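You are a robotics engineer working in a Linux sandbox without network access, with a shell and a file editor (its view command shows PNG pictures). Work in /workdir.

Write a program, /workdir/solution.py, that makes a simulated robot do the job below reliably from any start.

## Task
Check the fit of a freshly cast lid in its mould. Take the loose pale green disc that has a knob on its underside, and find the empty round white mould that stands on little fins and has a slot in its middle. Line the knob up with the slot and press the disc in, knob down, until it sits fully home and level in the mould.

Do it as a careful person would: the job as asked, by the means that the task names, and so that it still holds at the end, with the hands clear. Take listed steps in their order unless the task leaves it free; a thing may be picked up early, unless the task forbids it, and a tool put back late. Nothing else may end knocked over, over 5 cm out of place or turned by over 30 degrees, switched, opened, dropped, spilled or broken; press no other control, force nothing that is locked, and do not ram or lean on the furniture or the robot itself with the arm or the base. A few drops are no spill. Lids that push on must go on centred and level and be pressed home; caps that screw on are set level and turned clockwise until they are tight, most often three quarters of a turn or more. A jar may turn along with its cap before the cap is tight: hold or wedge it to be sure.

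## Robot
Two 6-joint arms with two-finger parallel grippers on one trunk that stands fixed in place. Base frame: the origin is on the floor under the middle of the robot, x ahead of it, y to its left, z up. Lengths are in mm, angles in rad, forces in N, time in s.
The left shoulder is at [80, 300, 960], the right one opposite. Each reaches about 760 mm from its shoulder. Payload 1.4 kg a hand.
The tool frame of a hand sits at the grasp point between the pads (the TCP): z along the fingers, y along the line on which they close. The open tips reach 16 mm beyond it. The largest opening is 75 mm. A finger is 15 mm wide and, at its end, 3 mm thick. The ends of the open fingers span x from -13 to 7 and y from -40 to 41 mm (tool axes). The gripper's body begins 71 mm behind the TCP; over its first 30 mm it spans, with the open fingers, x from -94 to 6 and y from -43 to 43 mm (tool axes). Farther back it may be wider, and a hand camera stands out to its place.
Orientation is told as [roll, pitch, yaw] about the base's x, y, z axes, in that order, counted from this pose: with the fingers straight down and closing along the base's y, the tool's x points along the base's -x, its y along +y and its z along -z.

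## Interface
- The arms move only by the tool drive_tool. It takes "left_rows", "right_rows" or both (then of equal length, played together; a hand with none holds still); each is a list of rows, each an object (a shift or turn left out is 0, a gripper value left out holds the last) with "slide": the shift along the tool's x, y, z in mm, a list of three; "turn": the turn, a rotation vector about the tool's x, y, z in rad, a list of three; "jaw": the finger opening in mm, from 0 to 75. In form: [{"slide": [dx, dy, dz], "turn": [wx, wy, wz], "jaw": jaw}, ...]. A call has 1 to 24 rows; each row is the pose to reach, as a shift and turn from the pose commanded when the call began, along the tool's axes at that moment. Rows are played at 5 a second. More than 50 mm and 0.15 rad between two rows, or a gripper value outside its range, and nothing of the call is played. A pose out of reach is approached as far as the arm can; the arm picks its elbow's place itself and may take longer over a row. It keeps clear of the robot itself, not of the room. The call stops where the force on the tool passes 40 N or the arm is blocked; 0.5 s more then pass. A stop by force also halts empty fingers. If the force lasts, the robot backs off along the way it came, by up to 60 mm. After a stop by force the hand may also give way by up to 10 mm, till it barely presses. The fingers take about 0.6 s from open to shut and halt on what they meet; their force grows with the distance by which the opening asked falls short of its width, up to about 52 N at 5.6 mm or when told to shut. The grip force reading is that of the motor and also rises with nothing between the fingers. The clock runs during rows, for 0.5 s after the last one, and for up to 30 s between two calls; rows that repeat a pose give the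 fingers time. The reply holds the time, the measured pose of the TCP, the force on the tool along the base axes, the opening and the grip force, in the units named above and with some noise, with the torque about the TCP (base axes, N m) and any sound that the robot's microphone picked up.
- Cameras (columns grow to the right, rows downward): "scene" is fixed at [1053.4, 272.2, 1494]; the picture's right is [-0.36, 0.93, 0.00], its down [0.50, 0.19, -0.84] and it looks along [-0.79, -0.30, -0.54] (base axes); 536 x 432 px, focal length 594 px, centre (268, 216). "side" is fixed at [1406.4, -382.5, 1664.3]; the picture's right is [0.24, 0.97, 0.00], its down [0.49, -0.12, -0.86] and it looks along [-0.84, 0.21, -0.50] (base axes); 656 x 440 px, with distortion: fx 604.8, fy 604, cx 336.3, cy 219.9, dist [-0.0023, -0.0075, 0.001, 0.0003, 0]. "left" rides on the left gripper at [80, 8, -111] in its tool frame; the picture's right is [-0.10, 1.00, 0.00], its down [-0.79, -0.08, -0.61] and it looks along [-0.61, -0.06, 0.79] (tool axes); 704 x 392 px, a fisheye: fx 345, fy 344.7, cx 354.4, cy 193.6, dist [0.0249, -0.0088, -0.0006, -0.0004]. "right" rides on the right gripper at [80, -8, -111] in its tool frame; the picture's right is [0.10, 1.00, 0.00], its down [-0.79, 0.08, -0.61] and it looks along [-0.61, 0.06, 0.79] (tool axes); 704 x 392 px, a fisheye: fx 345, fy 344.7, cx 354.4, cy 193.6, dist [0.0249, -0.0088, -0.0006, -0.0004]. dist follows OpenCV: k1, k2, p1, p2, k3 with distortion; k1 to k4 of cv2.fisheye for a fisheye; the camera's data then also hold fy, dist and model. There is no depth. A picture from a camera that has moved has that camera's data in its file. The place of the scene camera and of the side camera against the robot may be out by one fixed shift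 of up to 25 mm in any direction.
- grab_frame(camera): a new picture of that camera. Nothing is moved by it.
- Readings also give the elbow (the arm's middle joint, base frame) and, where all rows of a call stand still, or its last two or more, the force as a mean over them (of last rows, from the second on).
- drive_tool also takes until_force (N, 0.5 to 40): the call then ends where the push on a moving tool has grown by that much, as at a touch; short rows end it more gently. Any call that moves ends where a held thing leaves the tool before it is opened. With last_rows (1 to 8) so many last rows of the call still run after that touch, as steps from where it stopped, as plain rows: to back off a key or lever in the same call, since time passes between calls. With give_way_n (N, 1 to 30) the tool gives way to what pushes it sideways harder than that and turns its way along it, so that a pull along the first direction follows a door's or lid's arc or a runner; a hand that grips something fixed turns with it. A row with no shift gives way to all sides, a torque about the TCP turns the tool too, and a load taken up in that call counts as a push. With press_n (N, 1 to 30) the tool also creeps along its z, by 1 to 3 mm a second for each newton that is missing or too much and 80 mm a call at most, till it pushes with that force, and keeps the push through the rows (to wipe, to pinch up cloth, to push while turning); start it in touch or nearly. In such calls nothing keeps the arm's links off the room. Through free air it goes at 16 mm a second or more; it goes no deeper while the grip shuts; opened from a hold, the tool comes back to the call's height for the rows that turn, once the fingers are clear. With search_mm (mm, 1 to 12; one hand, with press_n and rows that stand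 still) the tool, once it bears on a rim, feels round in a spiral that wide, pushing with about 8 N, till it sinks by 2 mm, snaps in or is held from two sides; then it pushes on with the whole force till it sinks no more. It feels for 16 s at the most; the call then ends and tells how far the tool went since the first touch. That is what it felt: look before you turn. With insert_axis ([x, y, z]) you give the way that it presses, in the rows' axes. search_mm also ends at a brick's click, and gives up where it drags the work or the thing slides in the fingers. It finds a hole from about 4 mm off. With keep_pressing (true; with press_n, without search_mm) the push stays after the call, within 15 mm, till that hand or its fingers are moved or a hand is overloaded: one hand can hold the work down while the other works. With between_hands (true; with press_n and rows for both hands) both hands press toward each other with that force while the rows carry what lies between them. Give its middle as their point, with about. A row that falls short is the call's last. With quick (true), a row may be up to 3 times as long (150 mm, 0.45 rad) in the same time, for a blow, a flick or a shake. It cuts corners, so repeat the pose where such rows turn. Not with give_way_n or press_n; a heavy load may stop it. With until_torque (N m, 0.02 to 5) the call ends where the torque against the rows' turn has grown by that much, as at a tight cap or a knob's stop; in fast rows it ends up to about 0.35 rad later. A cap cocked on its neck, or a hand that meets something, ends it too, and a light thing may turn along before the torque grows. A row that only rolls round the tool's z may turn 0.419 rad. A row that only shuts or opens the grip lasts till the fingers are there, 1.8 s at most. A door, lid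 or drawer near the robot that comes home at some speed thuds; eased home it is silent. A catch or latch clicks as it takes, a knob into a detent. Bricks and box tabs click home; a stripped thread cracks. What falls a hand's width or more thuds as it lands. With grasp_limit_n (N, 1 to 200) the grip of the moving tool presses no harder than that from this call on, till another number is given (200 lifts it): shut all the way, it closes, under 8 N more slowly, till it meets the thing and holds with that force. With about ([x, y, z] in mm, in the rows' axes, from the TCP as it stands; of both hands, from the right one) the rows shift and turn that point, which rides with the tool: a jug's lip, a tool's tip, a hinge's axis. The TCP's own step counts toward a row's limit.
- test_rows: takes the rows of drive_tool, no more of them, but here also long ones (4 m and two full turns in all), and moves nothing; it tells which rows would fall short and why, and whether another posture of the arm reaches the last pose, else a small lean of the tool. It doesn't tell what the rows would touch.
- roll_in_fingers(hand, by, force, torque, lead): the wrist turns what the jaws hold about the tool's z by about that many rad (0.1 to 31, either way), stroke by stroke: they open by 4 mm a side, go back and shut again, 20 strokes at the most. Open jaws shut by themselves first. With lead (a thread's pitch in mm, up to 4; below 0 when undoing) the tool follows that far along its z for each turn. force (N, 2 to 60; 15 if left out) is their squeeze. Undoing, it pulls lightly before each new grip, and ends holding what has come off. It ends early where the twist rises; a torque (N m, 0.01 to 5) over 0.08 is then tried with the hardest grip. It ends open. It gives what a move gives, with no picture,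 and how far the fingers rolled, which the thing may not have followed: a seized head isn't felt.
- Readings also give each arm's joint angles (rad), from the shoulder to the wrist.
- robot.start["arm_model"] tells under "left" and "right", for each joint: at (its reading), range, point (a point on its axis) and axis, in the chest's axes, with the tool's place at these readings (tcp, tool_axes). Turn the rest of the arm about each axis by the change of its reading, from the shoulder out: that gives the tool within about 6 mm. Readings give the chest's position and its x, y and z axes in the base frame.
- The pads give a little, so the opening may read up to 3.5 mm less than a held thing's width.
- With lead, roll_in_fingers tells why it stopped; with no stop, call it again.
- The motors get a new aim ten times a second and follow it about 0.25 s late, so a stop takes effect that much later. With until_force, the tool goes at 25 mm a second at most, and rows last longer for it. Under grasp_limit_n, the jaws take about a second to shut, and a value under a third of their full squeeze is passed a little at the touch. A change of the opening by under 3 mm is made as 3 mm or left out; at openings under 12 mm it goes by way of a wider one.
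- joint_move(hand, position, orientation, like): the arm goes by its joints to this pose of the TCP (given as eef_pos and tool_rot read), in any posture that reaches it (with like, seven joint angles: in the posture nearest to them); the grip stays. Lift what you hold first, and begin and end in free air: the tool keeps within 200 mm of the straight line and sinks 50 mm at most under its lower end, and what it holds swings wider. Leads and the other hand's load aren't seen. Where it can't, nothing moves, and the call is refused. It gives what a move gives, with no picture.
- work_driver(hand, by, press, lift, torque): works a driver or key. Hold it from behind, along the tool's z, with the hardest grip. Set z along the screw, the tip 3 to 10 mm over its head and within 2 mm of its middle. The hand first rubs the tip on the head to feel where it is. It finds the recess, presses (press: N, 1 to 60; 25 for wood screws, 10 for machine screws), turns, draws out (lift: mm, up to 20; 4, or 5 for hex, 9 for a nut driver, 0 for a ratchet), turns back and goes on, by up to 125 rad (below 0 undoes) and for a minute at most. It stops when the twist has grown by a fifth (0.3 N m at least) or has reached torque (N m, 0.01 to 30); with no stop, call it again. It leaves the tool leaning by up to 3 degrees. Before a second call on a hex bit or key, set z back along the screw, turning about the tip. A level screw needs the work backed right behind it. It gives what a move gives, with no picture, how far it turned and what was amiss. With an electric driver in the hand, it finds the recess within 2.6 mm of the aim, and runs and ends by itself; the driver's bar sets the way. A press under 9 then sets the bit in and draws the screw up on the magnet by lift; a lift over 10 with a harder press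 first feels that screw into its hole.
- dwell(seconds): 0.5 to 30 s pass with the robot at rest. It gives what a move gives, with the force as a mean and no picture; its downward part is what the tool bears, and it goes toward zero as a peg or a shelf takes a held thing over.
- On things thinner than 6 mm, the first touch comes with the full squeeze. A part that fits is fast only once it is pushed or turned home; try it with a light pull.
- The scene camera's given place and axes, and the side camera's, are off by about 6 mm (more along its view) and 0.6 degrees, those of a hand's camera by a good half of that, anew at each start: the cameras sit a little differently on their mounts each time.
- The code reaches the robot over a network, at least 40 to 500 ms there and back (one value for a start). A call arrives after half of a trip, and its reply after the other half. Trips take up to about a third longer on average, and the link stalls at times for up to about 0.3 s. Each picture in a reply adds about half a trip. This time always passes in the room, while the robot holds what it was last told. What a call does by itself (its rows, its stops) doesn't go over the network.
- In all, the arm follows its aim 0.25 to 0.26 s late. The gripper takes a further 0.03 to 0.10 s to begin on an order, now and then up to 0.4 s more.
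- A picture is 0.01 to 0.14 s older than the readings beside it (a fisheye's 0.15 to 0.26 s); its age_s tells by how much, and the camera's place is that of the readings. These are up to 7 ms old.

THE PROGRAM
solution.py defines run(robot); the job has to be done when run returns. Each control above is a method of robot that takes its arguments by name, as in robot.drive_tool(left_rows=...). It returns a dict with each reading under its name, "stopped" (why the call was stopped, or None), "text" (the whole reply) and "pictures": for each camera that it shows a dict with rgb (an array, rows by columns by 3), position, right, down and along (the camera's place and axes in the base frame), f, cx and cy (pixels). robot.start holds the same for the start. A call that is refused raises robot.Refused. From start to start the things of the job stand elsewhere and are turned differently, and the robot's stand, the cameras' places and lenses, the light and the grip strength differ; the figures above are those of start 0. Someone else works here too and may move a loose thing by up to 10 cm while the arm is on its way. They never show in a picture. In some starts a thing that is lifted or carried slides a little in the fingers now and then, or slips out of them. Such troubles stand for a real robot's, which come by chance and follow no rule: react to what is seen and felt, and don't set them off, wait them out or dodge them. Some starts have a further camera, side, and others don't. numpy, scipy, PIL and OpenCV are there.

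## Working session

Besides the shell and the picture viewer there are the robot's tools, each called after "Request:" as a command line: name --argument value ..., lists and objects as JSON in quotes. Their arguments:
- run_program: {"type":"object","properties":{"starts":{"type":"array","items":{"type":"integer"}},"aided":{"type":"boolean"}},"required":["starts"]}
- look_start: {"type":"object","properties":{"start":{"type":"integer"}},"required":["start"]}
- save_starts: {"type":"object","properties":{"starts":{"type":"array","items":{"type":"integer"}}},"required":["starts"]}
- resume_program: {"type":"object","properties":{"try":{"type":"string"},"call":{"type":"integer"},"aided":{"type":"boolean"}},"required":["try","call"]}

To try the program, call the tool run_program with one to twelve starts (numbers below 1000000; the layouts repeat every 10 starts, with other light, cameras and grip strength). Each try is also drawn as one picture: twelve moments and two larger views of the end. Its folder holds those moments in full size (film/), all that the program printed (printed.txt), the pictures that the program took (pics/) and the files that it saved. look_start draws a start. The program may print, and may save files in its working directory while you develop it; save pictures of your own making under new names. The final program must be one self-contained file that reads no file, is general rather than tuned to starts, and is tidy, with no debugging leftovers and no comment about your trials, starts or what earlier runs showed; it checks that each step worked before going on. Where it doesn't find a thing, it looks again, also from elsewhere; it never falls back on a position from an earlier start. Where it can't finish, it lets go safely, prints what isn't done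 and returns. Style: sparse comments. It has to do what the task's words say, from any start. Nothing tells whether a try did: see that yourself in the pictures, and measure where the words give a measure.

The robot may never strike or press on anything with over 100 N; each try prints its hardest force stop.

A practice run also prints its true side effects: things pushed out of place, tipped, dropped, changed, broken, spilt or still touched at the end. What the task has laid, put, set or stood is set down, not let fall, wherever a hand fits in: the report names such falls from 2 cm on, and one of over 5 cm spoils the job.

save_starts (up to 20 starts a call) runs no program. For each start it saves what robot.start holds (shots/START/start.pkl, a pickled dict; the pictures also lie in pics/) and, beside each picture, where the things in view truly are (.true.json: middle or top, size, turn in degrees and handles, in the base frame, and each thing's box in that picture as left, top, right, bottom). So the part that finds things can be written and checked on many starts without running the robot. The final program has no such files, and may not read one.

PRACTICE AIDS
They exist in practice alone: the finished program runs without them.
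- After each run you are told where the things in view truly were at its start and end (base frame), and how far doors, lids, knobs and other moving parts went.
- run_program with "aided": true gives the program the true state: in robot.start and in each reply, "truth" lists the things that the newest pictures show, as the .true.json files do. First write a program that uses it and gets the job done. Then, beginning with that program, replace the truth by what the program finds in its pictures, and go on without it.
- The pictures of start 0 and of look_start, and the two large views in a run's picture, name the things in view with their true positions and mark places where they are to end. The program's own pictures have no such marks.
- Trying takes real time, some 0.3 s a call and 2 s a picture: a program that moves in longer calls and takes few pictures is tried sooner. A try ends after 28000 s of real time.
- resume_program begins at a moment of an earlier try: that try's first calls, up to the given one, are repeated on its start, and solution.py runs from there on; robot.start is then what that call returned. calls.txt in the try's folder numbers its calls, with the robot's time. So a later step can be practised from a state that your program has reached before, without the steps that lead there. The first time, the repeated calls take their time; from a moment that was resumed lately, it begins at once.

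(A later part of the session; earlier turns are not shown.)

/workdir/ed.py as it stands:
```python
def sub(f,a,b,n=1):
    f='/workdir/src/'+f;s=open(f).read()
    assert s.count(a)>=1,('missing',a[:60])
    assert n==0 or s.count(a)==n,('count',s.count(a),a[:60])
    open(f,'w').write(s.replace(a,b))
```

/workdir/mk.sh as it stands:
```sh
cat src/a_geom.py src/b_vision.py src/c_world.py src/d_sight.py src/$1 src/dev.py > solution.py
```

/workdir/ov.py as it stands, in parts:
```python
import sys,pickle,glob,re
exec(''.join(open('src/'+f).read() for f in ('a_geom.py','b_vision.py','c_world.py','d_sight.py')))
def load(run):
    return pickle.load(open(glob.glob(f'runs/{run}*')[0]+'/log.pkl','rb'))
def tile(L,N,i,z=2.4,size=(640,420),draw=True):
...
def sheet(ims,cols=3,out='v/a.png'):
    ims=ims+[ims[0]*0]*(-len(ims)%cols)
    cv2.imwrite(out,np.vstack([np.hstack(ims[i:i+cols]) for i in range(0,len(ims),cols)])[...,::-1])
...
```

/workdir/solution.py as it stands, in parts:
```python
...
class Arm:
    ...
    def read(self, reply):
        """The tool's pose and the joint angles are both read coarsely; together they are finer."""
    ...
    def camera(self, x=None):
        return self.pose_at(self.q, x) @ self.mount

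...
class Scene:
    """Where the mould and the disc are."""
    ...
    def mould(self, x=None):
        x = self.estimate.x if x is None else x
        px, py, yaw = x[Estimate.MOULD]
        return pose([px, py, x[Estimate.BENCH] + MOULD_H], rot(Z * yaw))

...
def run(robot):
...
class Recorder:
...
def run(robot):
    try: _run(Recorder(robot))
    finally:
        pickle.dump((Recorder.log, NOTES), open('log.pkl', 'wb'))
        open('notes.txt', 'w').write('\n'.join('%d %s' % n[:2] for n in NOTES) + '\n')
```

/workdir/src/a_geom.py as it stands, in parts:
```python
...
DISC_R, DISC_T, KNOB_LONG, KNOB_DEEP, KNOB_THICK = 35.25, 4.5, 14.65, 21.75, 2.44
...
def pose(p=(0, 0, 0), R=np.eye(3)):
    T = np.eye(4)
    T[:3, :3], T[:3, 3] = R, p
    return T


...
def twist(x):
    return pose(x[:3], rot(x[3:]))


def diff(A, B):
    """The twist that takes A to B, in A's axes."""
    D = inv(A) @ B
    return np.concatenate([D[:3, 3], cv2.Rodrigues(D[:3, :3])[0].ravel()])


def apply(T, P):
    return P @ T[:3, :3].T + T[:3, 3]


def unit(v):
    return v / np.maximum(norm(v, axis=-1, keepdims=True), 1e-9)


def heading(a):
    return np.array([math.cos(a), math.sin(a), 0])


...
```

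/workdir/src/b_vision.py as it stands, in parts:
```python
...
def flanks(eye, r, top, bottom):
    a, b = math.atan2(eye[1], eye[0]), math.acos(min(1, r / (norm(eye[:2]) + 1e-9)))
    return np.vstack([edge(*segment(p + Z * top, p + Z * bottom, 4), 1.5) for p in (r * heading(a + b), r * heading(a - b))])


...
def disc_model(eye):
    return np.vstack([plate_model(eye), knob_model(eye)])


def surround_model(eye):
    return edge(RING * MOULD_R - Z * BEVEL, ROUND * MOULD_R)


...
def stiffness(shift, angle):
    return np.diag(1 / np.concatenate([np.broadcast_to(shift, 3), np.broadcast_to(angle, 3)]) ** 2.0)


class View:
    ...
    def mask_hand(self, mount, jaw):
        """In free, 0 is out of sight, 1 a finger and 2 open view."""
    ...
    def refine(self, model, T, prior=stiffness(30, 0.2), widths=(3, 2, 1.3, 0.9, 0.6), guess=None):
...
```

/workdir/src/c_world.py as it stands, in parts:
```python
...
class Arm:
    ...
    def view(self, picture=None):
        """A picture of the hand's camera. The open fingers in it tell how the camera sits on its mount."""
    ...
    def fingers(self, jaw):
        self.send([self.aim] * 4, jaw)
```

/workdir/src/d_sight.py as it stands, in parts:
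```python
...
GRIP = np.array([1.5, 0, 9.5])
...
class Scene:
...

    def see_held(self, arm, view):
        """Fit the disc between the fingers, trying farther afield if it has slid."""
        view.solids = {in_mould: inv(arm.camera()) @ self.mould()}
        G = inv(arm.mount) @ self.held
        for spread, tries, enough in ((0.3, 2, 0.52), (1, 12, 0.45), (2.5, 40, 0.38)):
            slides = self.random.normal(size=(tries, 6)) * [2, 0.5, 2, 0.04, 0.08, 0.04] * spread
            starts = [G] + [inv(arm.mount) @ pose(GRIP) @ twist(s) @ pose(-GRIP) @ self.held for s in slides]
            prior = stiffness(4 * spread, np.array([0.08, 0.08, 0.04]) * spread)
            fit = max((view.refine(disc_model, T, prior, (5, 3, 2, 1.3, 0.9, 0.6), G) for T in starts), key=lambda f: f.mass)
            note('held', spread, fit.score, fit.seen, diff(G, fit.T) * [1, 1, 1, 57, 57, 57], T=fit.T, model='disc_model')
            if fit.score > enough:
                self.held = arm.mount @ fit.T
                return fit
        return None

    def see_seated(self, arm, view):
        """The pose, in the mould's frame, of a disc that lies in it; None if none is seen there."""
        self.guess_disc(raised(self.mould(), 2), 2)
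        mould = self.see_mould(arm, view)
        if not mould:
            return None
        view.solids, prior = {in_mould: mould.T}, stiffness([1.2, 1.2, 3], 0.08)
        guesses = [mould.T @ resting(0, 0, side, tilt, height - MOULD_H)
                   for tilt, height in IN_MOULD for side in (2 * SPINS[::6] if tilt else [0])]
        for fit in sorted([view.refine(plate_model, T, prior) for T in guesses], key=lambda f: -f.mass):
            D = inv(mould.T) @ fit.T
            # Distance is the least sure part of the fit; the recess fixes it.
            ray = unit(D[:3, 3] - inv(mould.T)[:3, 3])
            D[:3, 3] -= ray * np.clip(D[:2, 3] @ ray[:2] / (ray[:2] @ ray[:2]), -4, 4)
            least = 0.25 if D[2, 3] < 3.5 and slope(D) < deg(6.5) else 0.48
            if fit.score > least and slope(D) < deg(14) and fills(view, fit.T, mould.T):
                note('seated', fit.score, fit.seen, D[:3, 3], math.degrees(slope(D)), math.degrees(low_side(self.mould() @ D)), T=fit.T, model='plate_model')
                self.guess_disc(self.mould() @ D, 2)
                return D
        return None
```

```bash
cd /workdir; python3 ev.py 019 | cut -c1-600; grep -n -E "SETBACK|stood|spin|option|REL|stand" runs/019_start75/notes.txt | head -75 | cut -c1-190
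```

```text
019_start63 151 rel 6 slid 1 side 20:MOVED99/t35 57:stoo(913,0) 82:draw 132:rele(922,0) 138:rubb 145:MOVED48/t0 147:retu
019_start70 73 rel 10 slid 0 side 61:rele(922,0) 67:rubb
019_start71 99 rel 6 slid 0 side 44:stoo(913,0) 86:rele(922,0) 93:rubb
019_start72 65 rel 5 slid 1 side 53:rele(922,0) 59:rubb
019_start73 112 rel 7 slid 1 side 37:draw 93:rele(922,0) 99:rubb 106:MOVED43/t0 108:retu
019_start74 102 rel 5 slid 0 side 90:rele(922,0) 96:rubb
019_start75 821 rel 236 slid 7 side 43:stoo(913,0) 69:SB[ded pose is now the measured one] 91:SB[ded pose is now the measured one] 313:MOVED19/t34 314:MOVED28/t34 316:rake 420:SB[the knob didn't find the slot] 513:SB[the knob didn't find the slot] 612:SB[the knob didn't find the slot] 697:SB[the knob didn't find the slot] 810:SB[the knob didn't find the slot] 819:stoo(913,0)
019_start76 67 rel 4 slid 0 side 54:rele(922,0) 61:rubb
019_start77 72 rel 10 slid 0 side 60:rele(922,0) 66:rubb
019_start78 73 rel 12 slid 0 side 61:rele(922,0) 67:rubb
019_start79 113 rel 8 slid 6 side 39:draw 93:rele(922,0) 99:rubb 107:MOVED85/t1 109:retu
22:14 spin 0.00 0.00 False
26:16 spin 80.73 9.37 False
30:19 spin 82.89 17.80 True
34:24 option left -100000.00 here -263.93 direct -117.12 stand -10000.00 [ 0. -6.]
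35:24 option right 36.50 here 15.00 direct -148.00 stand 24.50 [215.  42.]
38:27 spin 83.40 18.92 True
42:29 spin 83.01 28.28 True
46:31 spin 81.84 39.01 True
50:34 stand 25.31 [513.07 -40.   927.2 ] -170.00
61:43 stood TRUTH [511.0, -30.0, 913.0] 10.0 0 | [582.0, 148.0, 930.0] 68.0
66:45 spin 0.00 0.00 False
70:47 spin 12.79 7.85 False
74:50 spin 11.16 12.38 True
75:50 option left 53.87 here 15.00 direct 14.87 stand 24.50 [275.  42.]
76:50 option right 36.50 here 15.00 direct -89.72 stand 24.50 [ 0. 42.]
82:54 spin 0.00 0.00 False
86:56 spin 9.47 6.35 False
90:59 spin 9.48 9.81 True
91:59 option left 56.85 here 15.00 direct 14.85 stand 24.50 [275.  42.]
92:59 option right 33.50 here 15.00 direct -89.92 stand 24.50 [ 0. 42.]
95:61 spin 9.66 15.54 True
99:63 spin 9.55 19.55 True
103:65 spin 9.54 25.03 True
107:69 SETBACK the left arm was stopped: stopped in row 7 (left hand): the held thing left the tool; the commanded pose is now the measured one TRUTH [532.0, 30.0, 912.0] 16.0 34 | [582.0, 1
114:74 spin 2.46 0.00 False
118:76 spin 10.48 2.61 False
122:79 spin 10.38 2.61 False
123:79 option left 34.50 here 15.00 direct -1 stand 24.50 [265.  22.]
124:79 option right 21.83 here 1.91 direct -1 stand 24.50 [60. 54.]
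127:81 spin 10.36 2.61 False
131:83 spin 10.34 2.61 False
135:85 spin 10.33 2.61 False
139:87 spin 10.33 2.61 False
145:90 stand 27.28 [558.07 280.   924.14] 75.00
146:91 SETBACK the left arm was stopped: stopped in row 6 (left hand): the held thing left the tool; the commanded pose is now the measured one TRUTH [535.0, 46.0, 913.0] 32.0 34 | [582.0, 1
154:97 spin 22.28 11.29 False
158:100 spin 23.42 29.67 True
162:103 spin 23.21 49.69 True
163:103 option left -100000.00 here -363.20 direct -121.46 stand 20.24 [ 0. -6.]
164:103 option right 19.28 here 1.43 direct -10.04 stand 22.74 [325.  58.]
170:108 spin 158.30 2.65 False
174:110 spin 158.28 2.65 False
178:113 spin 23.28 16.04 False
179:113 option left -100000.00 here -361.92 direct -1 stand 20.20 [ 0. -6.]
180:113 option right -100000.00 here -265.37 direct -1 stand -2.89 [ 0. -6.]
186:117 spin 22.15 16.74 False
190:119 spin 23.20 36.32 True
194:122 spin 23.05 56.25 True
195:122 option left -100000.00 here -363.40 direct -121.98 stand 20.17 [ 0. -6.]
196:122 option right 19.26 here 1.40 direct -10.27 stand 22.74 [325.  58.]
202:127 spin 154.71 0.94 False
206:129 spin 135.55 0.29 False
210:132 spin 23.47 18.33 False
211:132 option left -100000.00 here -361.75 direct -1 stand 20.14 [ 0. -6.]
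212:132 option right -100000.00 here -265.55 direct -1 stand -3.17 [ 0. -6.]
218:136 spin 22.19 16.36 False
222:138 spin 23.25 33.37 True
226:141 spin 23.17 52.42 True
227:141 option left -100000.00 here -363.51 direct -122.16 stand 20.11 [ 0. -6.]
228:141 option right 19.22 here 1.35 direct -10.48 stand 22.74 [325.  58.]
234:146 spin 46.85 2.27 False
238:148 spin 47.22 2.04 False
242:151 spin 23.56 12.78 False
243:151 option left -100000.00 here -361.09 direct -1 stand 20.09 [ 0. -6.]
244:151 option right -100000.00 here -262.78 direct -1 stand -3.11 [ 0. -6.]
250:155 spin 22.47 16.67 False
254:157 spin 23.26 36.87 True
258:160 spin 22.95 58.21 True
259:160 option left -100000.00 here -363.80 direct -122.53 stand -10000.00 [ 0. -6.]
260:160 option right 18.88 here 0.93 direct -10.64 stand 22.74 [325.  58.]
266:165 spin 163.55 2.68 False
270:167 spin 81.76 2.10 False
274:170 spin 23.69 12.74 False
275:170 option left -100000.00 here -361.06 direct -1 stand -10000.00 [ 0. -6.]
276:170 option right -100000.00 here -262.31 direct -1 stand -3.02 [ 0. -6.]
```

```bash
cd /workdir && awk '$1>=305 && $1<=424' runs/019_start75/notes.txt | grep -v -E "^[0-9]+ (patch|held 0.30|moved)" | head -80 | cut -c1-175; sed -n '104,107p;140,146p' runs/019_start75/notes.txt | cut -c1-220
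```

```text
307 mould_model score 0.78 seen 1.00 px 9.17 odd 0.55 [ 0.1   1.25 -0.22  0.36 -0.19  0.31]
307 plate_model score 0.78 seen 1.00 px 21.22 odd 0.08 [ 1.56 -0.57  0.68  0.11  0.07 -0.  ]
307 spin 21.89 16.06 False
309 mould_model score 0.78 seen 1.00 px 8.03 odd 1.46 [ 0.91 -0.67  0.73 -0.51 -0.54  0.04]
309 plate_model score 0.67 seen 1.00 px 2.86 odd 2.10 [-1.15  0.16  0.08  0.5   0.4  -0.14]
309 spin 22.78 33.34 True
312 mould_model score 0.82 seen 0.89 px 14.90 odd 0.24 [-1.15 -0.27 -0.44 -0.12  0.15 -0.3 ]
312 plate_model score 0.59 seen 1.00 px 2.36 odd 3.02 [ 0.54 -1.53  0.53  0.1  -0.05  0.13]
312 spin 22.57 54.66 True
312 option left -100000.00 here -363.50 direct -122.36 stand -10000.00 [ 0. -6.]
312 option right -100000.00 here -268.90 direct -228.14 stand -5.42 [ 0. -6.]
316 raked TRUTH [523.0, 92.0, 913.0] 18.0 34 | [582.0, 148.0, 930.0] 68.0
318 mould_model score 0.77 seen 1.00 px 9.37 odd 0.25 [ 0.5   0.94 -0.11  0.13 -0.17  0.27]
318 plate_model score 0.76 seen 1.00 px 23.97 odd 2.53 [ 0.75  0.53  1.18  0.4  -0.27  0.03]
318 spin 177.38 0.00 False
320 mould_model score 0.65 seen 0.96 px 8.25 odd 1.14 [ 0.48 -0.27  0.39 -0.36 -0.56  0.19]
320 plate_model score 0.73 seen 1.00 px 2.72 odd 3.38 [-0.99  0.56  0.66  0.83  0.16 -0.25]
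320 spin 60.36 2.90 False
323 mould_model score 0.80 seen 1.00 px 12.20 odd 0.78 [-1.2  -1.07 -0.54 -0.32  0.13 -0.27]
323 plate_model score 0.50 seen 1.00 px 2.09 odd 13.02 [ 1.33 -1.48  1.26 -1.8   0.26  0.21]
323 spin 20.42 19.75 False
323 option left 35.30 here 15.00 direct -1 stand 24.50 [250.  54.]
323 option right 28.71 here 11.01 direct -1 stand 24.50 [75. 26.]
326 plate_model score 0.85 seen 1.00 px 11.22 odd 3.52 [-1.31  1.74  0.87  0.98  0.43  0.03]
326 spin 10.52 40.33 True
326 approach 20 [ -1.1    1.44 -53.73  -0.18  -0.64   0.01] TRUTH [523.0, 92.0, 913.0] 18.0 34 | [582.0, 148.0, 930.0] 68.0
328 plate_model score 0.75 seen 1.00 px 6.37 odd 1.18 [0.37 0.16 0.65 0.44 0.29 0.09]
328 spin 10.39 63.81 True
328 approach 0 [  1.03  -0.02 -20.85  -0.1   -0.14   0.02] TRUTH [523.0, 92.0, 913.0] 18.0 34 | [582.0, 148.0, 930.0] 68.0
330 plate_model score 0.62 seen 1.00 px 5.75 odd 1.45 [0.04 0.87 0.1  0.43 0.46 0.1 ]
330 spin 10.86 88.72 True
330 approach 0 [-0.21 -0.73  2.34  0.39 -0.11  0.23] TRUTH [523.0, 92.0, 913.0] 18.0 34 | [582.0, 148.0, 930.0] 68.0
333 mould_model score 0.83 seen 0.65 px 6.40 odd 4.84 [-1.51 -1.62 -1.29  0.09  0.35 -0.69]
336 held 1 0.63 1.00 [-0.07 -0.25  0.03 -0.16 -0.05 -0.98]
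336 mould_model score 0.77 seen 0.79 px 12.40 odd 0.87 [-0.76 -0.88 -0.72 -0.36  0.11 -0.27]
336 REL tip [ 7.28 46.51  7.34] [ 0.48  0.26 -0.89] TRUTH [542.0, 172.0, 955.0] 64.0 1 | [582.0, 148.0, 930.0] 68.0
338 held 1 0.48 1.00 [-1.64 -6.4  -1.91  2.5  -1.22 -1.72]
338 mould_model score 0.67 seen 0.89 px 9.73 odd 0.58 [-0.4   0.08  0.85 -0.35  0.04 -0.26]
338 REL tip [-1.29 -5.48  4.59] [ 2.87 -1.16 -1.61] TRUTH [582.0, 148.0, 954.0] 65.0 1 | [582.0, 148.0, 930.0] 68.0
340 held 1 0.46 1.00 [-0.48 -1.44 -0.06 -0.02 -0.14 -1.04]
340 mould_model score 0.63 seen 0.84 px 8.19 odd 0.75 [ 0.59 -0.07 -0.07 -0.42  0.15 -0.04]
340 REL tip [-1.43 -1.19 -3.13] [ 0.6  -0.15 -1.14] TRUTH [576.0, 151.0, 946.0] 66.0 2 | [582.0, 148.0, 930.0] 68.0
342 held 1 0.64 1.00 [ 1.74  7.68  1.63 -2.57  1.24  0.14]
342 mould_model score 0.73 seen 0.78 px 4.25 odd 0.57 [-0.19 -0.16 -0.06 -0.39  0.08 -0.04]
342 REL tip [ 1.65  7.38 -3.68] [-1.28  0.84 -0.45] TRUTH [575.0, 153.0, 944.0] 67.0 1 | [582.0, 148.0, 930.0] 68.0
344 held 1 0.44 1.00 [-1.31 -6.5  -2.06  2.21 -0.68 -0.7 ]
344 held 2.50 0.53 1.00 [-1.83 -9.7  -2.34  2.09 -0.37 -3.11]
344 mould_model score 0.65 seen 0.83 px 3.50 odd 0.44 [ 0.23  0.02 -0.39 -0.21  0.09 -0.07]
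344 REL tip [-0.21 -0.85 -3.46] [ 0.63  0.38 -3.56] TRUTH [575.0, 153.0, 946.0] 67.0 2 | [582.0, 148.0, 930.0] 68.0
346 mould_model score 0.67 seen 0.87 px 3.55 odd 0.39 [-0.28  0.13  0.22 -0.23  0.06 -0.1 ]
346 REL tip [ 0.02 -0.34 -1.65] [ 0.57  0.31 -3.54] TRUTH [574.0, 153.0, 948.0] 67.0 2 | [582.0, 148.0, 930.0] 68.0
348 mould_model score 0.71 seen 0.77 px 4.04 odd 1.13 [ 0.88 -0.36  0.03 -0.3  -0.02  0.09]
348 REL tip [-0.32  0.39 -6.76] [ 1.02  0.32 -3.63] TRUTH [574.0, 153.0, 943.0] 67.0 1 | [582.0, 148.0, 930.0] 68.0
350 mould_model score 0.66 seen 0.88 px 4.30 odd 0.29 [ 0.02  0.31  0.01 -0.16  0.07 -0.04]
350 REL tip [-0.11 -0.01  2.38] [ 0.07  0.21 -3.6 ] TRUTH [574.0, 153.0, 952.0] 67.0 2 | [582.0, 148.0, 930.0] 68.0
352 mould_model score 0.71 seen 0.88 px 6.15 odd 0.47 [-0.74 -0.27 -0.52 -0.11 -0.02 -0.04]
352 REL tip [0.04 0.49 0.7 ] [ 0.19  0.15 -0.17] TRUTH [573.0, 153.0, 950.0] 70.0 2 | [582.0, 148.0, 930.0] 68.0
354 mould_model score 0.69 seen 0.88 px 2.56 odd 0.11 [-0.1   0.01  0.06 -0.15 -0.04  0.04]
354 REL tip [0.08 0.08 1.06] [ 0.1   0.14 -0.19] TRUTH [573.0, 153.0, 951.0] 70.0 2 | [582.0, 148.0, 930.0] 68.0
356 mould_model score 0.76 seen 0.76 px 4.20 odd 1.15 [ 0.17 -0.71  0.81 -0.42 -0.11  0.01]
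356 REL tip [ 0.01  0.86 -6.71] [ 0.95  0.41 -0.22] TRUTH [573.0, 153.0, 943.0] 70.0 1 | [582.0, 148.0, 930.0] 68.0
358 mould_model score 0.73 seen 0.90 px 4.37 odd 0.52 [ 0.1   0.57 -0.17 -0.07 -0.01  0.06]
358 REL tip [-0.08  0.41  3.53] [-0.02  0.2  -0.27] TRUTH [573.0, 153.0, 953.0] 70.0 2 | [582.0, 148.0, 930.0] 68.0
360 mould_model score 0.66 seen 0.88 px 4.24 odd 0.24 [-0.34  0.27 -0.2  -0.02  0.04  0.07]
360 REL tip [1.18 0.39 1.87] [ 0.09 -0.3   0.2 ] TRUTH [573.0, 154.0, 952.0] 71.0 2 | [582.0, 148.0, 930.0] 68.0
362 mould_model score 0.74 seen 0.87 px 4.12 odd 0.57 [ 0.8  -0.04 -0.05 -0.12  0.03  0.11]
362 REL tip [-0.99  2.81 -0.17] [ 0.67  0.12 -0.29] TRUTH [570.0, 153.0, 950.0] 70.0 2 | [582.0, 148.0, 930.0] 68.0
364 mould_model score 0.72 seen 0.87 px 3.55 odd 0.14 [-0.33  0.06  0.02 -0.06  0.02 -0.  ]
364 REL tip [0.06 1.53 0.94] [ 0.35 -0.09 -0.08] TRUTH [572.0, 154.0, 951.0] 71.0 2 | [582.0, 148.0, 930.0] 68.0
366 mould_model score 0.64 seen 0.88 px 3.18 odd 0.15 [-0.31  0.02 -0.03 -0.07  0.04  0.01]
366 REL tip [0.2 0.5 1.9] [ 0.07 -0.15 -0.1 ] TRUTH [573.0, 153.0, 952.0] 71.0 2 | [582.0, 148.0, 930.0] 68.0
368 mould_model score 0.76 seen 0.76 px 4.30 odd 0.31 [-0.22 -0.24 -0.06 -0.23 -0.06 -0.03]
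368 REL tip [ 0.18  0.86 -6.66] [ 0.9   0.1  -0.14] TRUTH [573.0, 153.0, 943.0] 71.0 1 | [582.0, 148.0, 930.0] 68.0
370 mould_model score 0.68 seen 0.89 px 4.34 odd 0.07 [ 0.09 -0.02 -0.21 -0.03 -0.07  0.06]
370 REL tip [0.47 0.96 3.08] [ 0.01 -0.18 -0.07] TRUTH [573.0, 154.0, 953.0] 71.0 2 | [582.0, 148.0, 930.0] 68.0
372 mould_model score 0.70 seen 0.88 px 4.09 odd 0.39 [-0.57  0.06  0.28 -0.11  0.04 -0.06]
372 REL tip [0.02 0.13 2.33] [-0.06  0.29  0.21] TRUTH [573.0, 153.0, 952.0] 71.0 2 | [582.0, 148.0, 930.0] 68.0
374 mould_model score 0.71 seen 0.91 px 3.59 odd 0.34 [-0.48  0.05  0.23 -0.08 -0.05 -0.03]
374 REL tip [ 0.42 -1.32  3.16] [-0.38  0.1   0.31] TRUTH [574.0, 153.0, 953.0] 71.0 3 | [582.0, 148.0, 930.0] 68.0
376 mould_model score 0.68 seen 0.91 px 3.18 odd 0.20 [ 0.22  0.   -0.33 -0.   -0.04  0.01]
65 approach 0 [-0.83  0.73 -0.91 -0.27  0.05  0.03] TRUTH [511.0, -30.0, 913.0] 10.0 0 | [582.0, 148.0, 930.0] 68.0
67 moved left 2 [-1. -6. -7.  0.  2.  0.] jaw 67.30
68 held 0.30 0.65 1.00 [ 0.83 -0.92 -0.36 -0.01  0.24 -0.03]
69 SETBACK the left arm was stopped: stopped in row 7 (left hand): the held thing left the tool; the commanded pose is now the measured one TRUTH [532.0, 30.0, 912.0] 16.0 34 | [582.0, 148.0, 930.0] 68.0
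87 approach 0 [-0.31  0.29 -1.71 -0.39  0.35  0.04] TRUTH [532.0, 30.0, 912.0] 14.0 34 | [582.0, 148.0, 930.0] 68.0
89 moved left 2 [-0. -4. -2. -0. -3. -0.] jaw 67.30
90 held 0.30 0.49 0.98 [ 0.29 -0.41 -0.11 -0.12 -0.11  0.  ]
90 held 1 0.49 0.98 [ 0.28 -0.5  -0.17 -0.15 -0.09 -0.  ]
90 mould_model score 0.64 seen 0.45 px 11.16 odd 0.31 [ 0.04 -0.23  0.3  -0.31  0.1   0.11]
90 stand 27.28 [558.07 280.   924.14] 75.00
91 SETBACK the left arm was stopped: stopped in row 6 (left hand): the held thing left the tool; the commanded pose is now the measured one TRUTH [535.0, 46.0, 913.0] 32.0 34 | [582.0, 148.0, 930.0] 68.0
```

```bash
cd /workdir && python3 ov.py 019_start75 3 336 338 338r 342 346 346r
```

```text
(no output)
```

View /workdir/v/a.png

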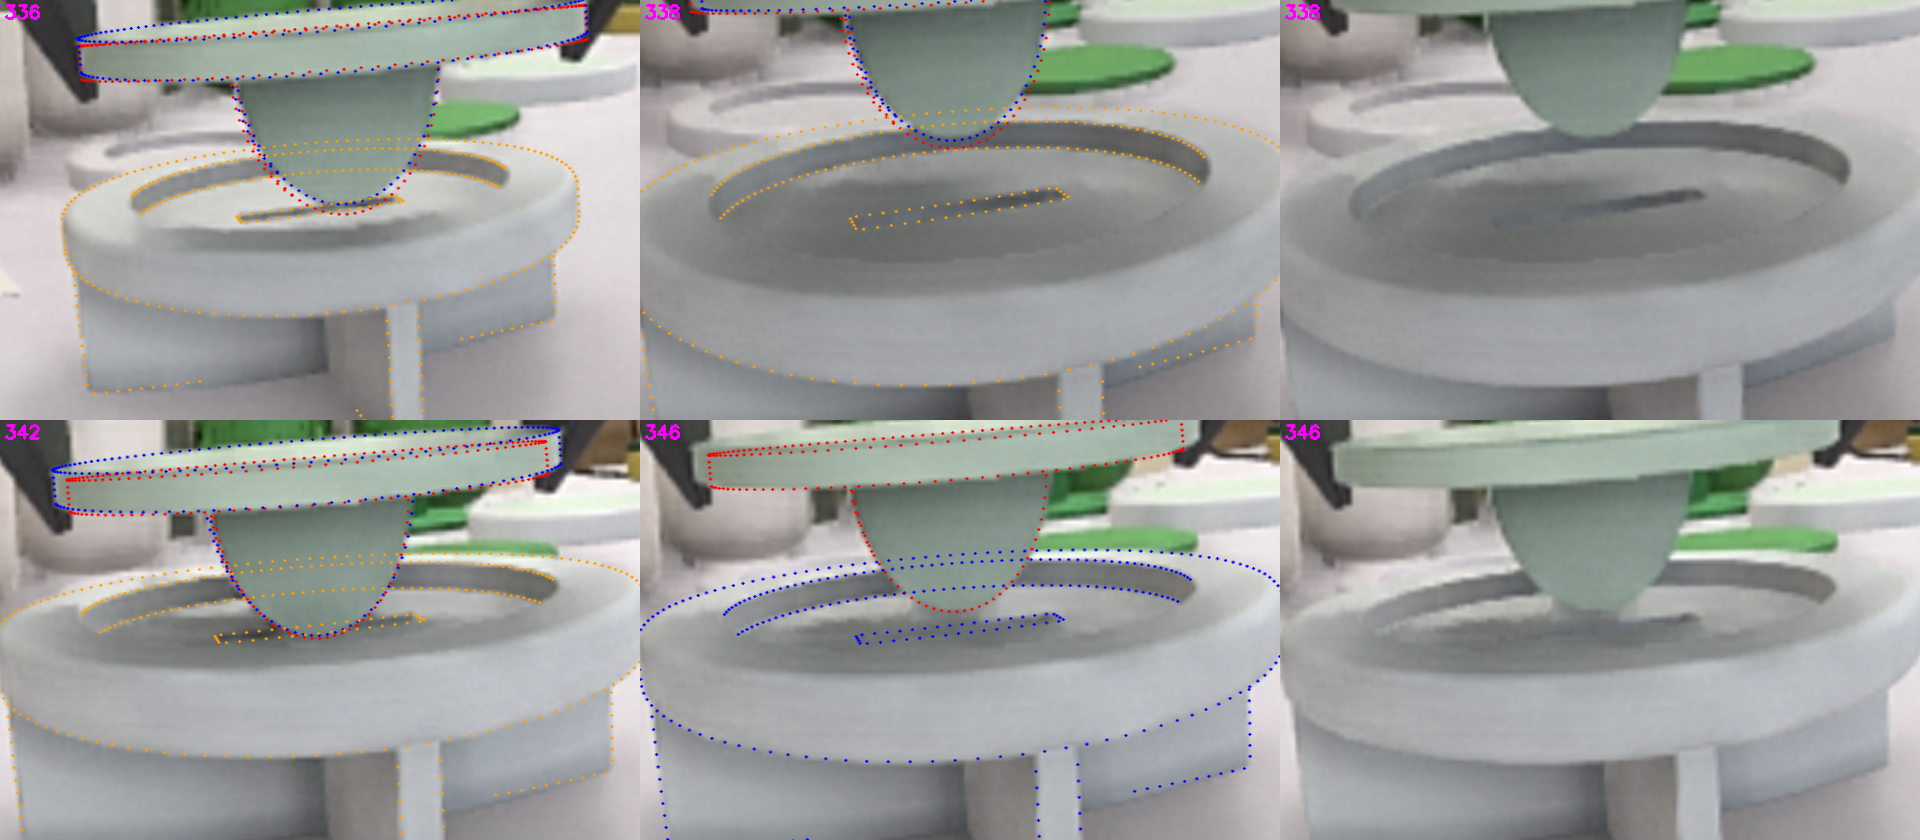

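```bash
cd /workdir && cp solution.py sol_019.py && cat > replay.py <<'E'
import glob,sys,pickle,re,copy
src=open('sol_%s.py'%sys.argv[1]).read().split('_run = run')[0]
exec(src)
class End(BaseException): pass
class Replay:
    class Refused(Exception): pass
    def __init__(s,L,stop): s.L,s.i,s.start,s.stop=L,1,L[0][2],stop; Recorder.log[:]=L[:1]
    def __getattr__(s,name):
        def call(**kw):
            if s.i>=min(len(s.L),s.stop) or s.L[s.i][0]!=name: raise End()
            s.i+=1; Recorder.log.append(s.L[s.i-1]); return s.L[s.i-1][2]
        return call
CASES=[]
old=Scene.see_held
def see_held(self,arm,view):
    c=dict(i=len(Recorder.log),held=self.held,first=sys._getframe(2).f_code.co_name=='pick',mount=arm.mount,jaw=arm.jaw,mould=inv(arm.camera())@self.mould(),pic=list(Recorder.log[-1][2]['pictures'].values())[0])
    r=old(self,arm,view);c['after']=self.held;c['score']=r and r.score;CASES.append(c);return r
Scene.see_held=see_held
for d in sys.argv[2:]:
    d=sys.argv[1]+'_start'+d
    L,N=pickle.load(open('runs/'+d+'/log.pkl','rb'));CASES.clear()
    r=Replay(L,380 if d=='019_start75' else 160)
    try: run(r)
    except End: pass
    print(d,r.i,len(L),len(CASES))
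    pickle.dump(CASES,open('/tmp/held_%s.pkl'%d,'wb'))
E
(time python3 replay.py 018 60 61 62 63 64 65 66 67 68 69 >/tmp/r1.txt 2>&1 &  python3 replay.py 019 75 63 70 71 73 74 77 78 79 > /tmp/r2.txt 2>&1; wait); cat /tmp/r1.txt /tmp/r2.txt | grep start
```

```text
018_start60 62 62 7
018_start61 103 103 11
018_start62 71 71 11
018_start63 160 613 15
018_start64 121 121 18
018_start65 141 141 15
018_start66 87 87 14
018_start67 67 67 7
018_start68 96 96 13
018_start69 113 113 6
019_start75 380 821 30
019_start63 151 151 11
019_start70 73 73 11
019_start71 99 99 11
019_start73 112 112 8
019_start74 102 102 6
019_start77 72 72 11
019_start78 73 73 13
019_start79 113 113 9
real	4m59.488s
user	4m51.272s
sys	0m3.050s
```

```bash
cd /workdir && cat > t_held0.py <<'E'
import glob,sys,pickle
exec(open('sol_019.py').read().split('_run = run')[0])
rng=np.random.default_rng(1)
for f in sorted(glob.glob('/tmp/held_*.pkl'))[int(sys.argv[1])::2]:
    C=pickle.load(open(f,'rb'));prev=None
    for c in C:
        v=View(c['pic']);v.mask_hand(c['mount'],c['jaw']);v.solids={in_mould:c['mould']}
        seeds=[c['held'],c['after']]+([] if prev is None or c['first'] else [prev])
        starts=[inv(c['mount'])@h for h in seeds]
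        for G in starts[:]:
            starts+=[pose(unit(G[:3,3])*d)@G for d in(-9,-6,-3,3,6)]
        fits=[v.refine(disc_model,T,stiffness(4,0.08),(1.6,1.2,0.9,0.6,0.6)) for T in starts]
        b=max(fits,key=lambda f:f.mass)
        c['best']=c['mount']@b.T;c['bs']=b.score;c['seen']=b.seen
        c['step']=None if prev is None or c['first'] else diff(prev,c['best']);prev=c['best']
    pickle.dump(C,open(f,'wb'))
E
(python3 t_held0.py 0 & python3 t_held0.py 1; wait); cat > t_held1.py <<'E'
import glob,sys,pickle
exec(open('sol_019.py').read().split('_run = run')[0])
P=[];S=[]
for f in sorted(glob.glob('/tmp/held_*.pkl')):
    for c in pickle.load(open(f,'rb')):
        p=apply(c['best'],-Z*DISC_T/2);P.append([*p,c['bs'],c['best'][1,2]*57])
        d=diff(c['best'],c['after']);s=c['step']
        if s is not None:S.append(abs(s*[1,1,1,57,57,57]))
        if norm(d[:3])>1 or (s is not None and (norm(s[:3])>1.5 or norm(s[3:])>0.04)): print(f[10:-4],c['i'],'sc %.2f old %.2f'%(c['bs'],c['score'] or 0),'centre',p,'off %.1f'%norm(d[:3]),'step',None if s is None else s*[1,1,1,57,57,57])
print(np.percentile(P,[0,5,50,95,100],axis=0));print(np.percentile(S,[50,80,95,100],axis=0))
E
python3 t_held1.py
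```

```text
018_start61 40 sc 0.59 old 0.58 centre [ 5.52  0.01 12.5 ] off 0.1 step [-4.59 -0.09 -3.19  5.18 -3.46  0.01]
018_start61 79 sc 0.69 old 0.63 centre [ 0.62 -0.06  9.71] off 0.2 step [ 0.39 -0.88 -0.3  -0.07 -0.18  2.34]
018_start62 39 sc 0.57 old 0.54 centre [ 1.54  0.03 11.33] off 1.2 step [-0.07 -0.04 -0.06  0.06 -0.05 -0.47]
018_start62 43 sc 0.57 old 0.55 centre [ 1.48  0.08 11.45] off 1.1 step [ 0.81  0.2   0.2   0.19 -0.31 -0.38]
018_start62 45 sc 0.62 old 0.54 centre [ 5.65 -0.54  5.09] off 7.9 step [ 7.2   2.43  0.38 -0.03 -0.45  2.12]
018_start62 47 sc 0.60 old 0.55 centre [ 1.96  0.16 12.43] off 0.2 step [-7.87 -2.35 -1.28  0.49 -1.77 -2.  ]
018_start63 88 sc 0.54 old 0.45 centre [ 2.69 -0.09  9.51] off 10.8 step [-0.07 -0.08 -0.02 -0.01 -0.02  0.48]
018_start64 60 sc 0.55 old 0.54 centre [2.25 0.1  8.16] off 1.5 step [ 0.01  0.03  0.27 -0.45 -0.33  0.7 ]
018_start65 43 sc 0.64 old 0.60 centre [ 3.02  0.03 17.55] off 0.5 step [ 0.74 -4.09 -6.04 -1.07  0.46 -0.34]
018_start65 78 sc 0.63 old 0.56 centre [0.97 0.02 9.98] off 0.1 step [-0.03  0.17  0.01  0.11 -0.16 -3.42]
018_start65 116 sc 0.51 old 0.43 centre [ 3.96 -0.02 18.68] off 0.1 step [ 0.57 -3.92 -7.77 -0.38  0.01  1.47]
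018_start67 43 sc 0.60 old 0.49 centre [0.85 0.   9.69] off 1.2 step [-0.04 -0.05 -0.04  0.04 -0.01  0.44]
018_start67 49 sc 0.58 old 0.55 centre [0.82 0.02 9.8 ] off 1.1 step [-0.29  0.17  0.13  0.32  0.13  0.52]
018_start67 51 sc 0.60 old 0.55 centre [0.77 0.02 9.84] off 1.2 step [ 0.04 -0.05  0.01  0.04  0.02  0.08]
018_start67 53 sc 0.59 old 0.54 centre [0.74 0.03 9.87] off 1.2 step [ 0.04 -0.03  0.    0.02  0.05 -0.03]
018_start68 41 sc 0.56 old 0.49 centre [ 1.56  0.06 10.75] off 0.3 step [-0.12 -0.49  0.14 -0.61 -0.19  3.53]
018_start68 68 sc 0.52 old 0.47 centre [0.82 0.04 9.74] off 0.1 step [ 0.01 -0.06  0.16  0.52 -0.26 -2.29]
018_start68 70 sc 0.55 old 0.51 centre [0.93 0.1  9.91] off 0.1 step [-0.03  0.07 -0.2  -0.23  0.37  2.79]
018_start68 74 sc 0.62 old 0.56 centre [ 0.82  0.22 10.11] off 0.1 step [-0.07 -0.01  0.08  0.18  0.01 -3.54]
018_start68 78 sc 0.71 old 0.66 centre [ 0.77  0.15 10.17] off 0.1 step [ 0.14  0.1  -0.04 -0.02 -0.06  6.41]
018_start69 78 sc 0.63 old 0.60 centre [-0.2  -0.1  10.92] off 1.4 step None
019_start63 120 sc 0.59 old 0.59 centre [ 0.73 -0.18 10.41] off 0.1 step [-0.27 -0.47 -0.02 -0.65  0.14 -3.41]
019_start70 59 sc 0.73 old 0.73 centre [-0.19  0.08 10.94] off 0.1 step [-0.16  0.07  0.11  0.13 -0.12  3.77]
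019_start73 79 sc 0.62 old 0.54 centre [ 3.03 -0.09 10.62] off 1.3 step [ 0.11  0.16 -0.02  0.03 -0.07 -0.94]
019_start73 81 sc 0.60 old 0.53 centre [ 3.02 -0.06 10.63] off 1.3 step [ 0.01 -0.03  0.   -0.01 -0.04 -0.21]
019_start73 83 sc 0.60 old 0.53 centre [ 3.01 -0.07 10.64] off 1.1 step [-0.01 -0.01  0.    0.01  0.03  0.1 ]
019_start73 87 sc 0.60 old 0.56 centre [ 3.03 -0.06 10.62] off 1.1 step [ 0.03  0.04  0.01  0.02  0.02 -0.27]
019_start75 336 sc 0.65 old 0.63 centre [ 1.85 -0.03  8.95] off 0.1 step [-0.09 -0.31  0.04 -0.17 -0.05 -2.94]
019_start75 338 sc 0.66 old 0.48 centre [ 1.91 -0.03  8.96] off 6.8 step [ 0.    0.03 -0.06 -0.05 -0.06  0.14]
019_start75 340 sc 0.64 old 0.46 centre [ 1.86 -0.05  9.04] off 8.2 step [-0.03 -0.09 -0.01 -0.01  0.03  0.92]
019_start75 344 sc 0.64 old 0.53 centre [ 1.92 -0.04  8.88] off 10.5 step [ 0.03  0.16 -0.   -0.01  0.01  0.75]
019_start75 346 sc 0.64 old 0.54 centre [ 1.94 -0.04  8.86] off 10.7 step [0.   0.03 0.   0.01 0.01 0.23]
019_start75 348 sc 0.62 old 0.53 centre [ 1.97 -0.03  8.82] off 10.4 step [ 0.02  0.04 -0.    0.02 -0.01  0.37]
019_start75 350 sc 0.63 old 0.55 centre [2.06 0.   8.69] off 10.4 step [ 0.06  0.16 -0.   -0.01 -0.03  0.09]
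019_start75 352 sc 0.66 old 0.58 centre [ 1.93 -0.05  8.93] off 10.7 step [-0.1  -0.26 -0.03 -0.07 -0.04 -1.62]
019_start75 354 sc 0.66 old 0.58 centre [ 1.85 -0.04  9.06] off 10.6 step [-0.01 -0.16 -0.01 -0.04 -0.02 -0.71]
019_start75 356 sc 0.64 old 0.54 centre [ 1.93 -0.04  8.86] off 10.4 step [0.02 0.21 0.05 0.07 0.06 0.49]
019_start75 358 sc 0.66 old 0.57 centre [ 1.84 -0.05  9.05] off 10.5 step [-0.03 -0.2  -0.04 -0.01 -0.03 -0.38]
019_start75 360 sc 0.66 old 0.59 centre [ 1.91 -0.06  8.96] off 10.9 step [ 0.01  0.11 -0.01  0.    0.   -0.75]
019_start75 362 sc 0.66 old 0.59 centre [ 1.97 -0.05  8.86] off 10.7 step [ 0.02  0.12  0.01  0.   -0.01  0.4 ]
019_start75 364 sc 0.66 old 0.60 centre [ 1.9  -0.05  8.98] off 10.7 step [-0.02 -0.14 -0.01 -0.02 -0.01  0.15]
019_start75 366 sc 0.65 old 0.58 centre [ 1.96 -0.05  8.87] off 10.8 step [ 0.01  0.13  0.01  0.03  0.03 -0.15]
019_start75 368 sc 0.65 old 0.54 centre [ 2.04 -0.05  8.72] off 10.6 step [0.02 0.17 0.03 0.04 0.04 0.45]
019_start75 370 sc 0.66 old 0.58 centre [ 1.85 -0.07  9.01] off 10.3 step [-0.05 -0.34 -0.02 -0.05 -0.03 -1.04]
019_start75 372 sc 0.65 old 0.57 centre [ 1.96 -0.06  8.84] off 10.4 step [ 0.03  0.2   0.    0.02 -0.   -0.35]
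019_start75 374 sc 0.65 old 0.58 centre [ 1.85 -0.09  9.06] off 10.5 step [-0.05 -0.24 -0.03 -0.02 -0.01 -0.5 ]
019_start75 376 sc 0.66 old 0.58 centre [ 1.86 -0.09  9.03] off 10.7 step [-0.    0.04  0.01 -0.    0.01 -0.26]
019_start75 378 sc 0.66 old 0.58 centre [ 1.86 -0.09  9.01] off 10.8 step [ 0.    0.01  0.01 -0.02 -0.02 -0.  ]
019_start75 380 sc 0.66 old 0.57 centre [ 1.92 -0.06  8.9 ] off 10.7 step [0.04 0.12 0.01 0.03 0.03 0.62]
019_start77 56 sc 0.57 old 0.54 centre [ 0.71  0.16 10.21] off 1.3 step [-0.34  0.27  0.17  0.34  0.28  0.28]
019_start77 58 sc 0.58 old 0.57 centre [ 0.71  0.16 10.18] off 1.3 step [-0.02  0.01  0.02  0.03  0.01 -0.24]
019_start78 47 sc 0.71 old 0.71 centre [ 0.24  0.16 11.5 ] off 0.1 step [ 0.01  0.11 -0.05  0.04  0.11 -4.42]
019_start79 91 sc 0.64 old 0.52 centre [ 2.46 -0.04  8.65] off 2.1 step [ 0.01 -0.01 -0.01  0.01  0.06 -0.14]
[[-4.28 -0.54  5.09  0.49 -5.42]
 [-1.45 -0.17  8.67  0.54 -0.43]
 [ 0.92  0.   10.08  0.63  0.07]
 [ 3.15  0.2  13.15  0.72  0.68]
 [ 5.65  0.69 18.73  0.76  0.75]]
[[0.09 0.1  0.04 0.05 0.05 0.34]
 [0.23 0.22 0.12 0.13 0.13 0.91]
 [0.58 0.77 0.31 0.46 0.38 2.3 ]
 [7.87 4.09 7.77 5.18 3.46 6.41]]
```

```bash
cd /workdir && cat > t_hv.py <<'E'
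import sys,pickle
exec(open('ov.py').read().split("if __name__")[0])
ims=[]
for a in sys.argv[1:]:
    run,i=a.split(':');c=[c for c in pickle.load(open('/tmp/held_%s.pkl'%run,'rb')) if c['i']==int(i)][0]
    L={int(i)-1:(0,0,{'pictures':{'a':c['pic']}})}
    N=[(int(i),'',dict(T=inv(c['mount'])@c[k],model='disc_model')) for k in ('after','best')]
    ims+=[tile(L,N,int(i),3.2,(640,300)),tile(L,N,int(i),3.2,(640,300),False)]
sheet(ims,2)
E
python3 t_hv.py 018_start62:45 019_start73:81 018_start65:116
```

```text
(no output)
```

View /workdir/v/a.png

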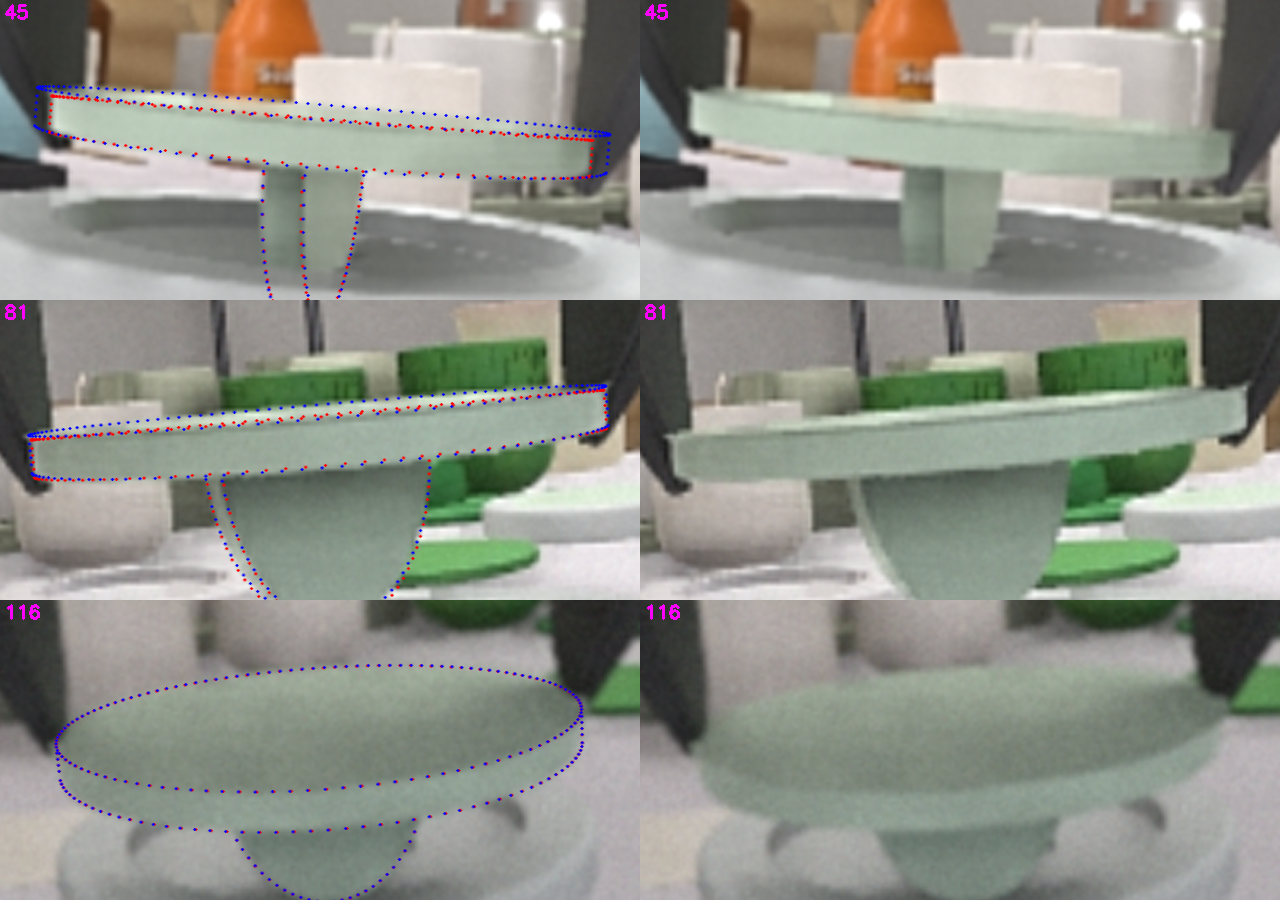

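```bash
cd /workdir && python3 - <<'E'
from ed import sub
s=open('src/d_sight.py').read()
a=s.index('    def see_held(');b=s.index('    def see_seated(')
s=s[:a]+'''    def see_held(self, arm, view):
        """Fit the disc between the fingers. It may have slid on the pads, but a fit that stays put is preferred."""
        view.solids = {in_mould: inv(arm.camera()) @ self.mould()}
        G = inv(arm.mount) @ self.held

        def slid(T, x, z, roll, pitch):
            return inv(arm.mount) @ pose(GRIP) @ twist([x, 0, z, roll, pitch, 0]) @ pose(-GRIP) @ arm.mount @ T

        def best(fits):
            return max(fits, key=lambda f: f.score * f.seen - 0.05 * min(1, norm(diff(G, f.T)[:3]) / 5))

        def polish(T):
            return view.refine(held_model, T, stiffness(2, [0.04, 0.04, 0.015]), (1.4, 0.9, 0.6, 0.6))

        fit = polish(G)
        for spread, tries in ((1, 14), (2.2, 40)):
            starts = [slid(G, *s) for s in self.random.normal(size=(tries, 4)) * [2.5, 2.5, 0.02, 0.06] * spread]
            prior = stiffness(4 * spread, np.array([0.08, 0.08, 0.04]) * spread)
            found = best(view.refine(held_model, T, prior, (4, 2.5, 1.5, 0.9), G) for T in starts)
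            for T in (found.T, fit.T):
                fit = best([fit] + [polish(slid(T, -0.6 * far, 0.8 * far, 0, pitch)) for far in (-2, 2) for pitch in (-0.02, 0.02)])
            note('held', spread, fit.score, fit.seen, diff(G, fit.T) * [1, 1, 1, 57, 57, 57], T=fit.T, model='disc_model')
            if fit.score > 0.5:
                break
        if fit.score < 0.38:
            return None
        self.held = arm.mount @ fit.T
        return fit

'''+s[b:]
open('src/d_sight.py','w').write(s)
sub('b_vision.py','''def surround_model(eye):''','''def held_model(eye):
    """Seen edge on, the disc tells its distance by its width alone."""
    return np.vstack([disc_model(eye)] + [flanks(eye, DISC_R, -0.6, 0.6 - DISC_T)] * 3)


def surround_model(eye):''')
E
cat > t_held2.py <<'E'
import glob,sys,pickle,time
exec(open('ov.py').read().split("if __name__")[0])
def note(*a,**k): pass
class A:
    def camera(s): return np.eye(4)
class S(Scene):
    def __init__(s): s.random=np.random.default_rng(0)
    def mould(s): return s.M
rng=np.random.default_rng(5);s=S();a=A();n=0;E=[];E2=[];t0=time.process_time()
for f in sorted(glob.glob('/tmp/held_*.pkl'))[int(sys.argv[1])::2]:
    for k,c in enumerate(pickle.load(open(f,'rb'))):
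        v=View(c['pic']);v.mask_hand(c['mount'],c['jaw']);s.M=c['mould'];a.mount=c['mount']
        if c['first']: s.held=c['held']
        before=s.held;fit=s.see_held(a,v);n+=1
        d=diff(c['best'],s.held);E.append([*abs(d*[1,1,1,57,57,57]),fit.score if fit else 0])
        if norm(d[:3])>1 or not fit: print(f[10:-4],c['i'],'seq',fit and round(fit.score,2),np.round(d*[1,1,1,57,57,57],1))
        if k%2==0:
            keep=s.held;w=rng.uniform(3,9)*heading(rng.uniform(0,6.3))
            s.held=pose(GRIP)@twist(np.array([w[0],0,w[1],0,rng.normal()*0.06,0]))@pose(-GRIP)@keep
            fit=s.see_held(a,v);n+=1;d=diff(keep,s.held);E2.append(norm(d[:3]))
            if norm(d[:3])>1 or not fit: print(f[10:-4],c['i'],'slide',np.round(w[:2]),fit and round(fit.score,2),np.round(d*[1,1,1,57,57,57],1))
            s.held=keep
print(np.round(np.percentile(E,[0,50,90,100],axis=0),2),np.round(np.percentile(E2,[50,90]),2),len(E2),(time.process_time()-t0)/n)
E
(python3 t_held2.py 0 >/tmp/r1.txt & python3 t_held2.py 1 >/tmp/r2.txt; wait); cat /tmp/r1.txt /tmp/r2.txt
```

```text
018_start62 45 seq 0.64 [-7.5 -2.2 -0.3 -0.1  0.3 -2.1]
018_start62 47 seq 0.64 [ 0.4  0.1  1.  -0.6  2.  -0.2]
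018_start62 49 seq 0.64 [ 0.2 -0.   1.  -0.6  2.  -1.1]
018_start62 51 seq 0.69 [ 0.4  0.   1.  -0.5  2.  -1.4]
018_start62 53 seq 0.64 [ 0.3 -0.   1.  -0.6  2.  -1. ]
018_start62 55 seq 0.65 [ 0.4  0.   1.1 -0.7  1.9 -0.7]
018_start62 57 seq 0.65 [ 0.3  0.   1.1 -0.6  1.9 -0. ]
018_start66 70 slide [ 9. -0.] 0.47 [ 0.4 -0.1 -1.7  2.   2.4 -0.5]
019_start79 75 slide [-5. -3.] 0.54 [-18.    5.6   1.2  -1.5  -1.7  -1. ]
[[0.01 0.   0.   0.   0.   0.   0.55]
 [0.22 0.1  0.08 0.03 0.03 0.3  0.67]
 [0.42 0.44 0.19 0.09 0.12 1.36 0.73]
 [7.51 2.25 1.06 0.66 1.97 3.7  0.77]] [0.02 0.09] 59 0.3347461702176471
018_start61 37 seq 0.54 [-2.2 -0.3  1.5  0.3  0.8 -0. ]
018_start65 120 seq 0.5 [-0.2  1.1  0.3  0.1  0.   0.9]
018_start65 122 seq 0.55 [-0.2  1.1  0.3  0.1  0.   1. ]
019_start75 378 slide [8. 1.] 0.55 [-0.8  9.9 -1.1  3.  -1.1 -0.1]
[[0.01 0.   0.   0.   0.   0.   0.45]
 [0.12 0.16 0.04 0.02 0.01 0.53 0.67]
 [0.33 0.43 0.17 0.07 0.06 2.29 0.74]
 [2.22 1.14 1.52 1.35 0.81 3.51 0.78]] [0.02 0.11] 61 0.34123732203954804
```

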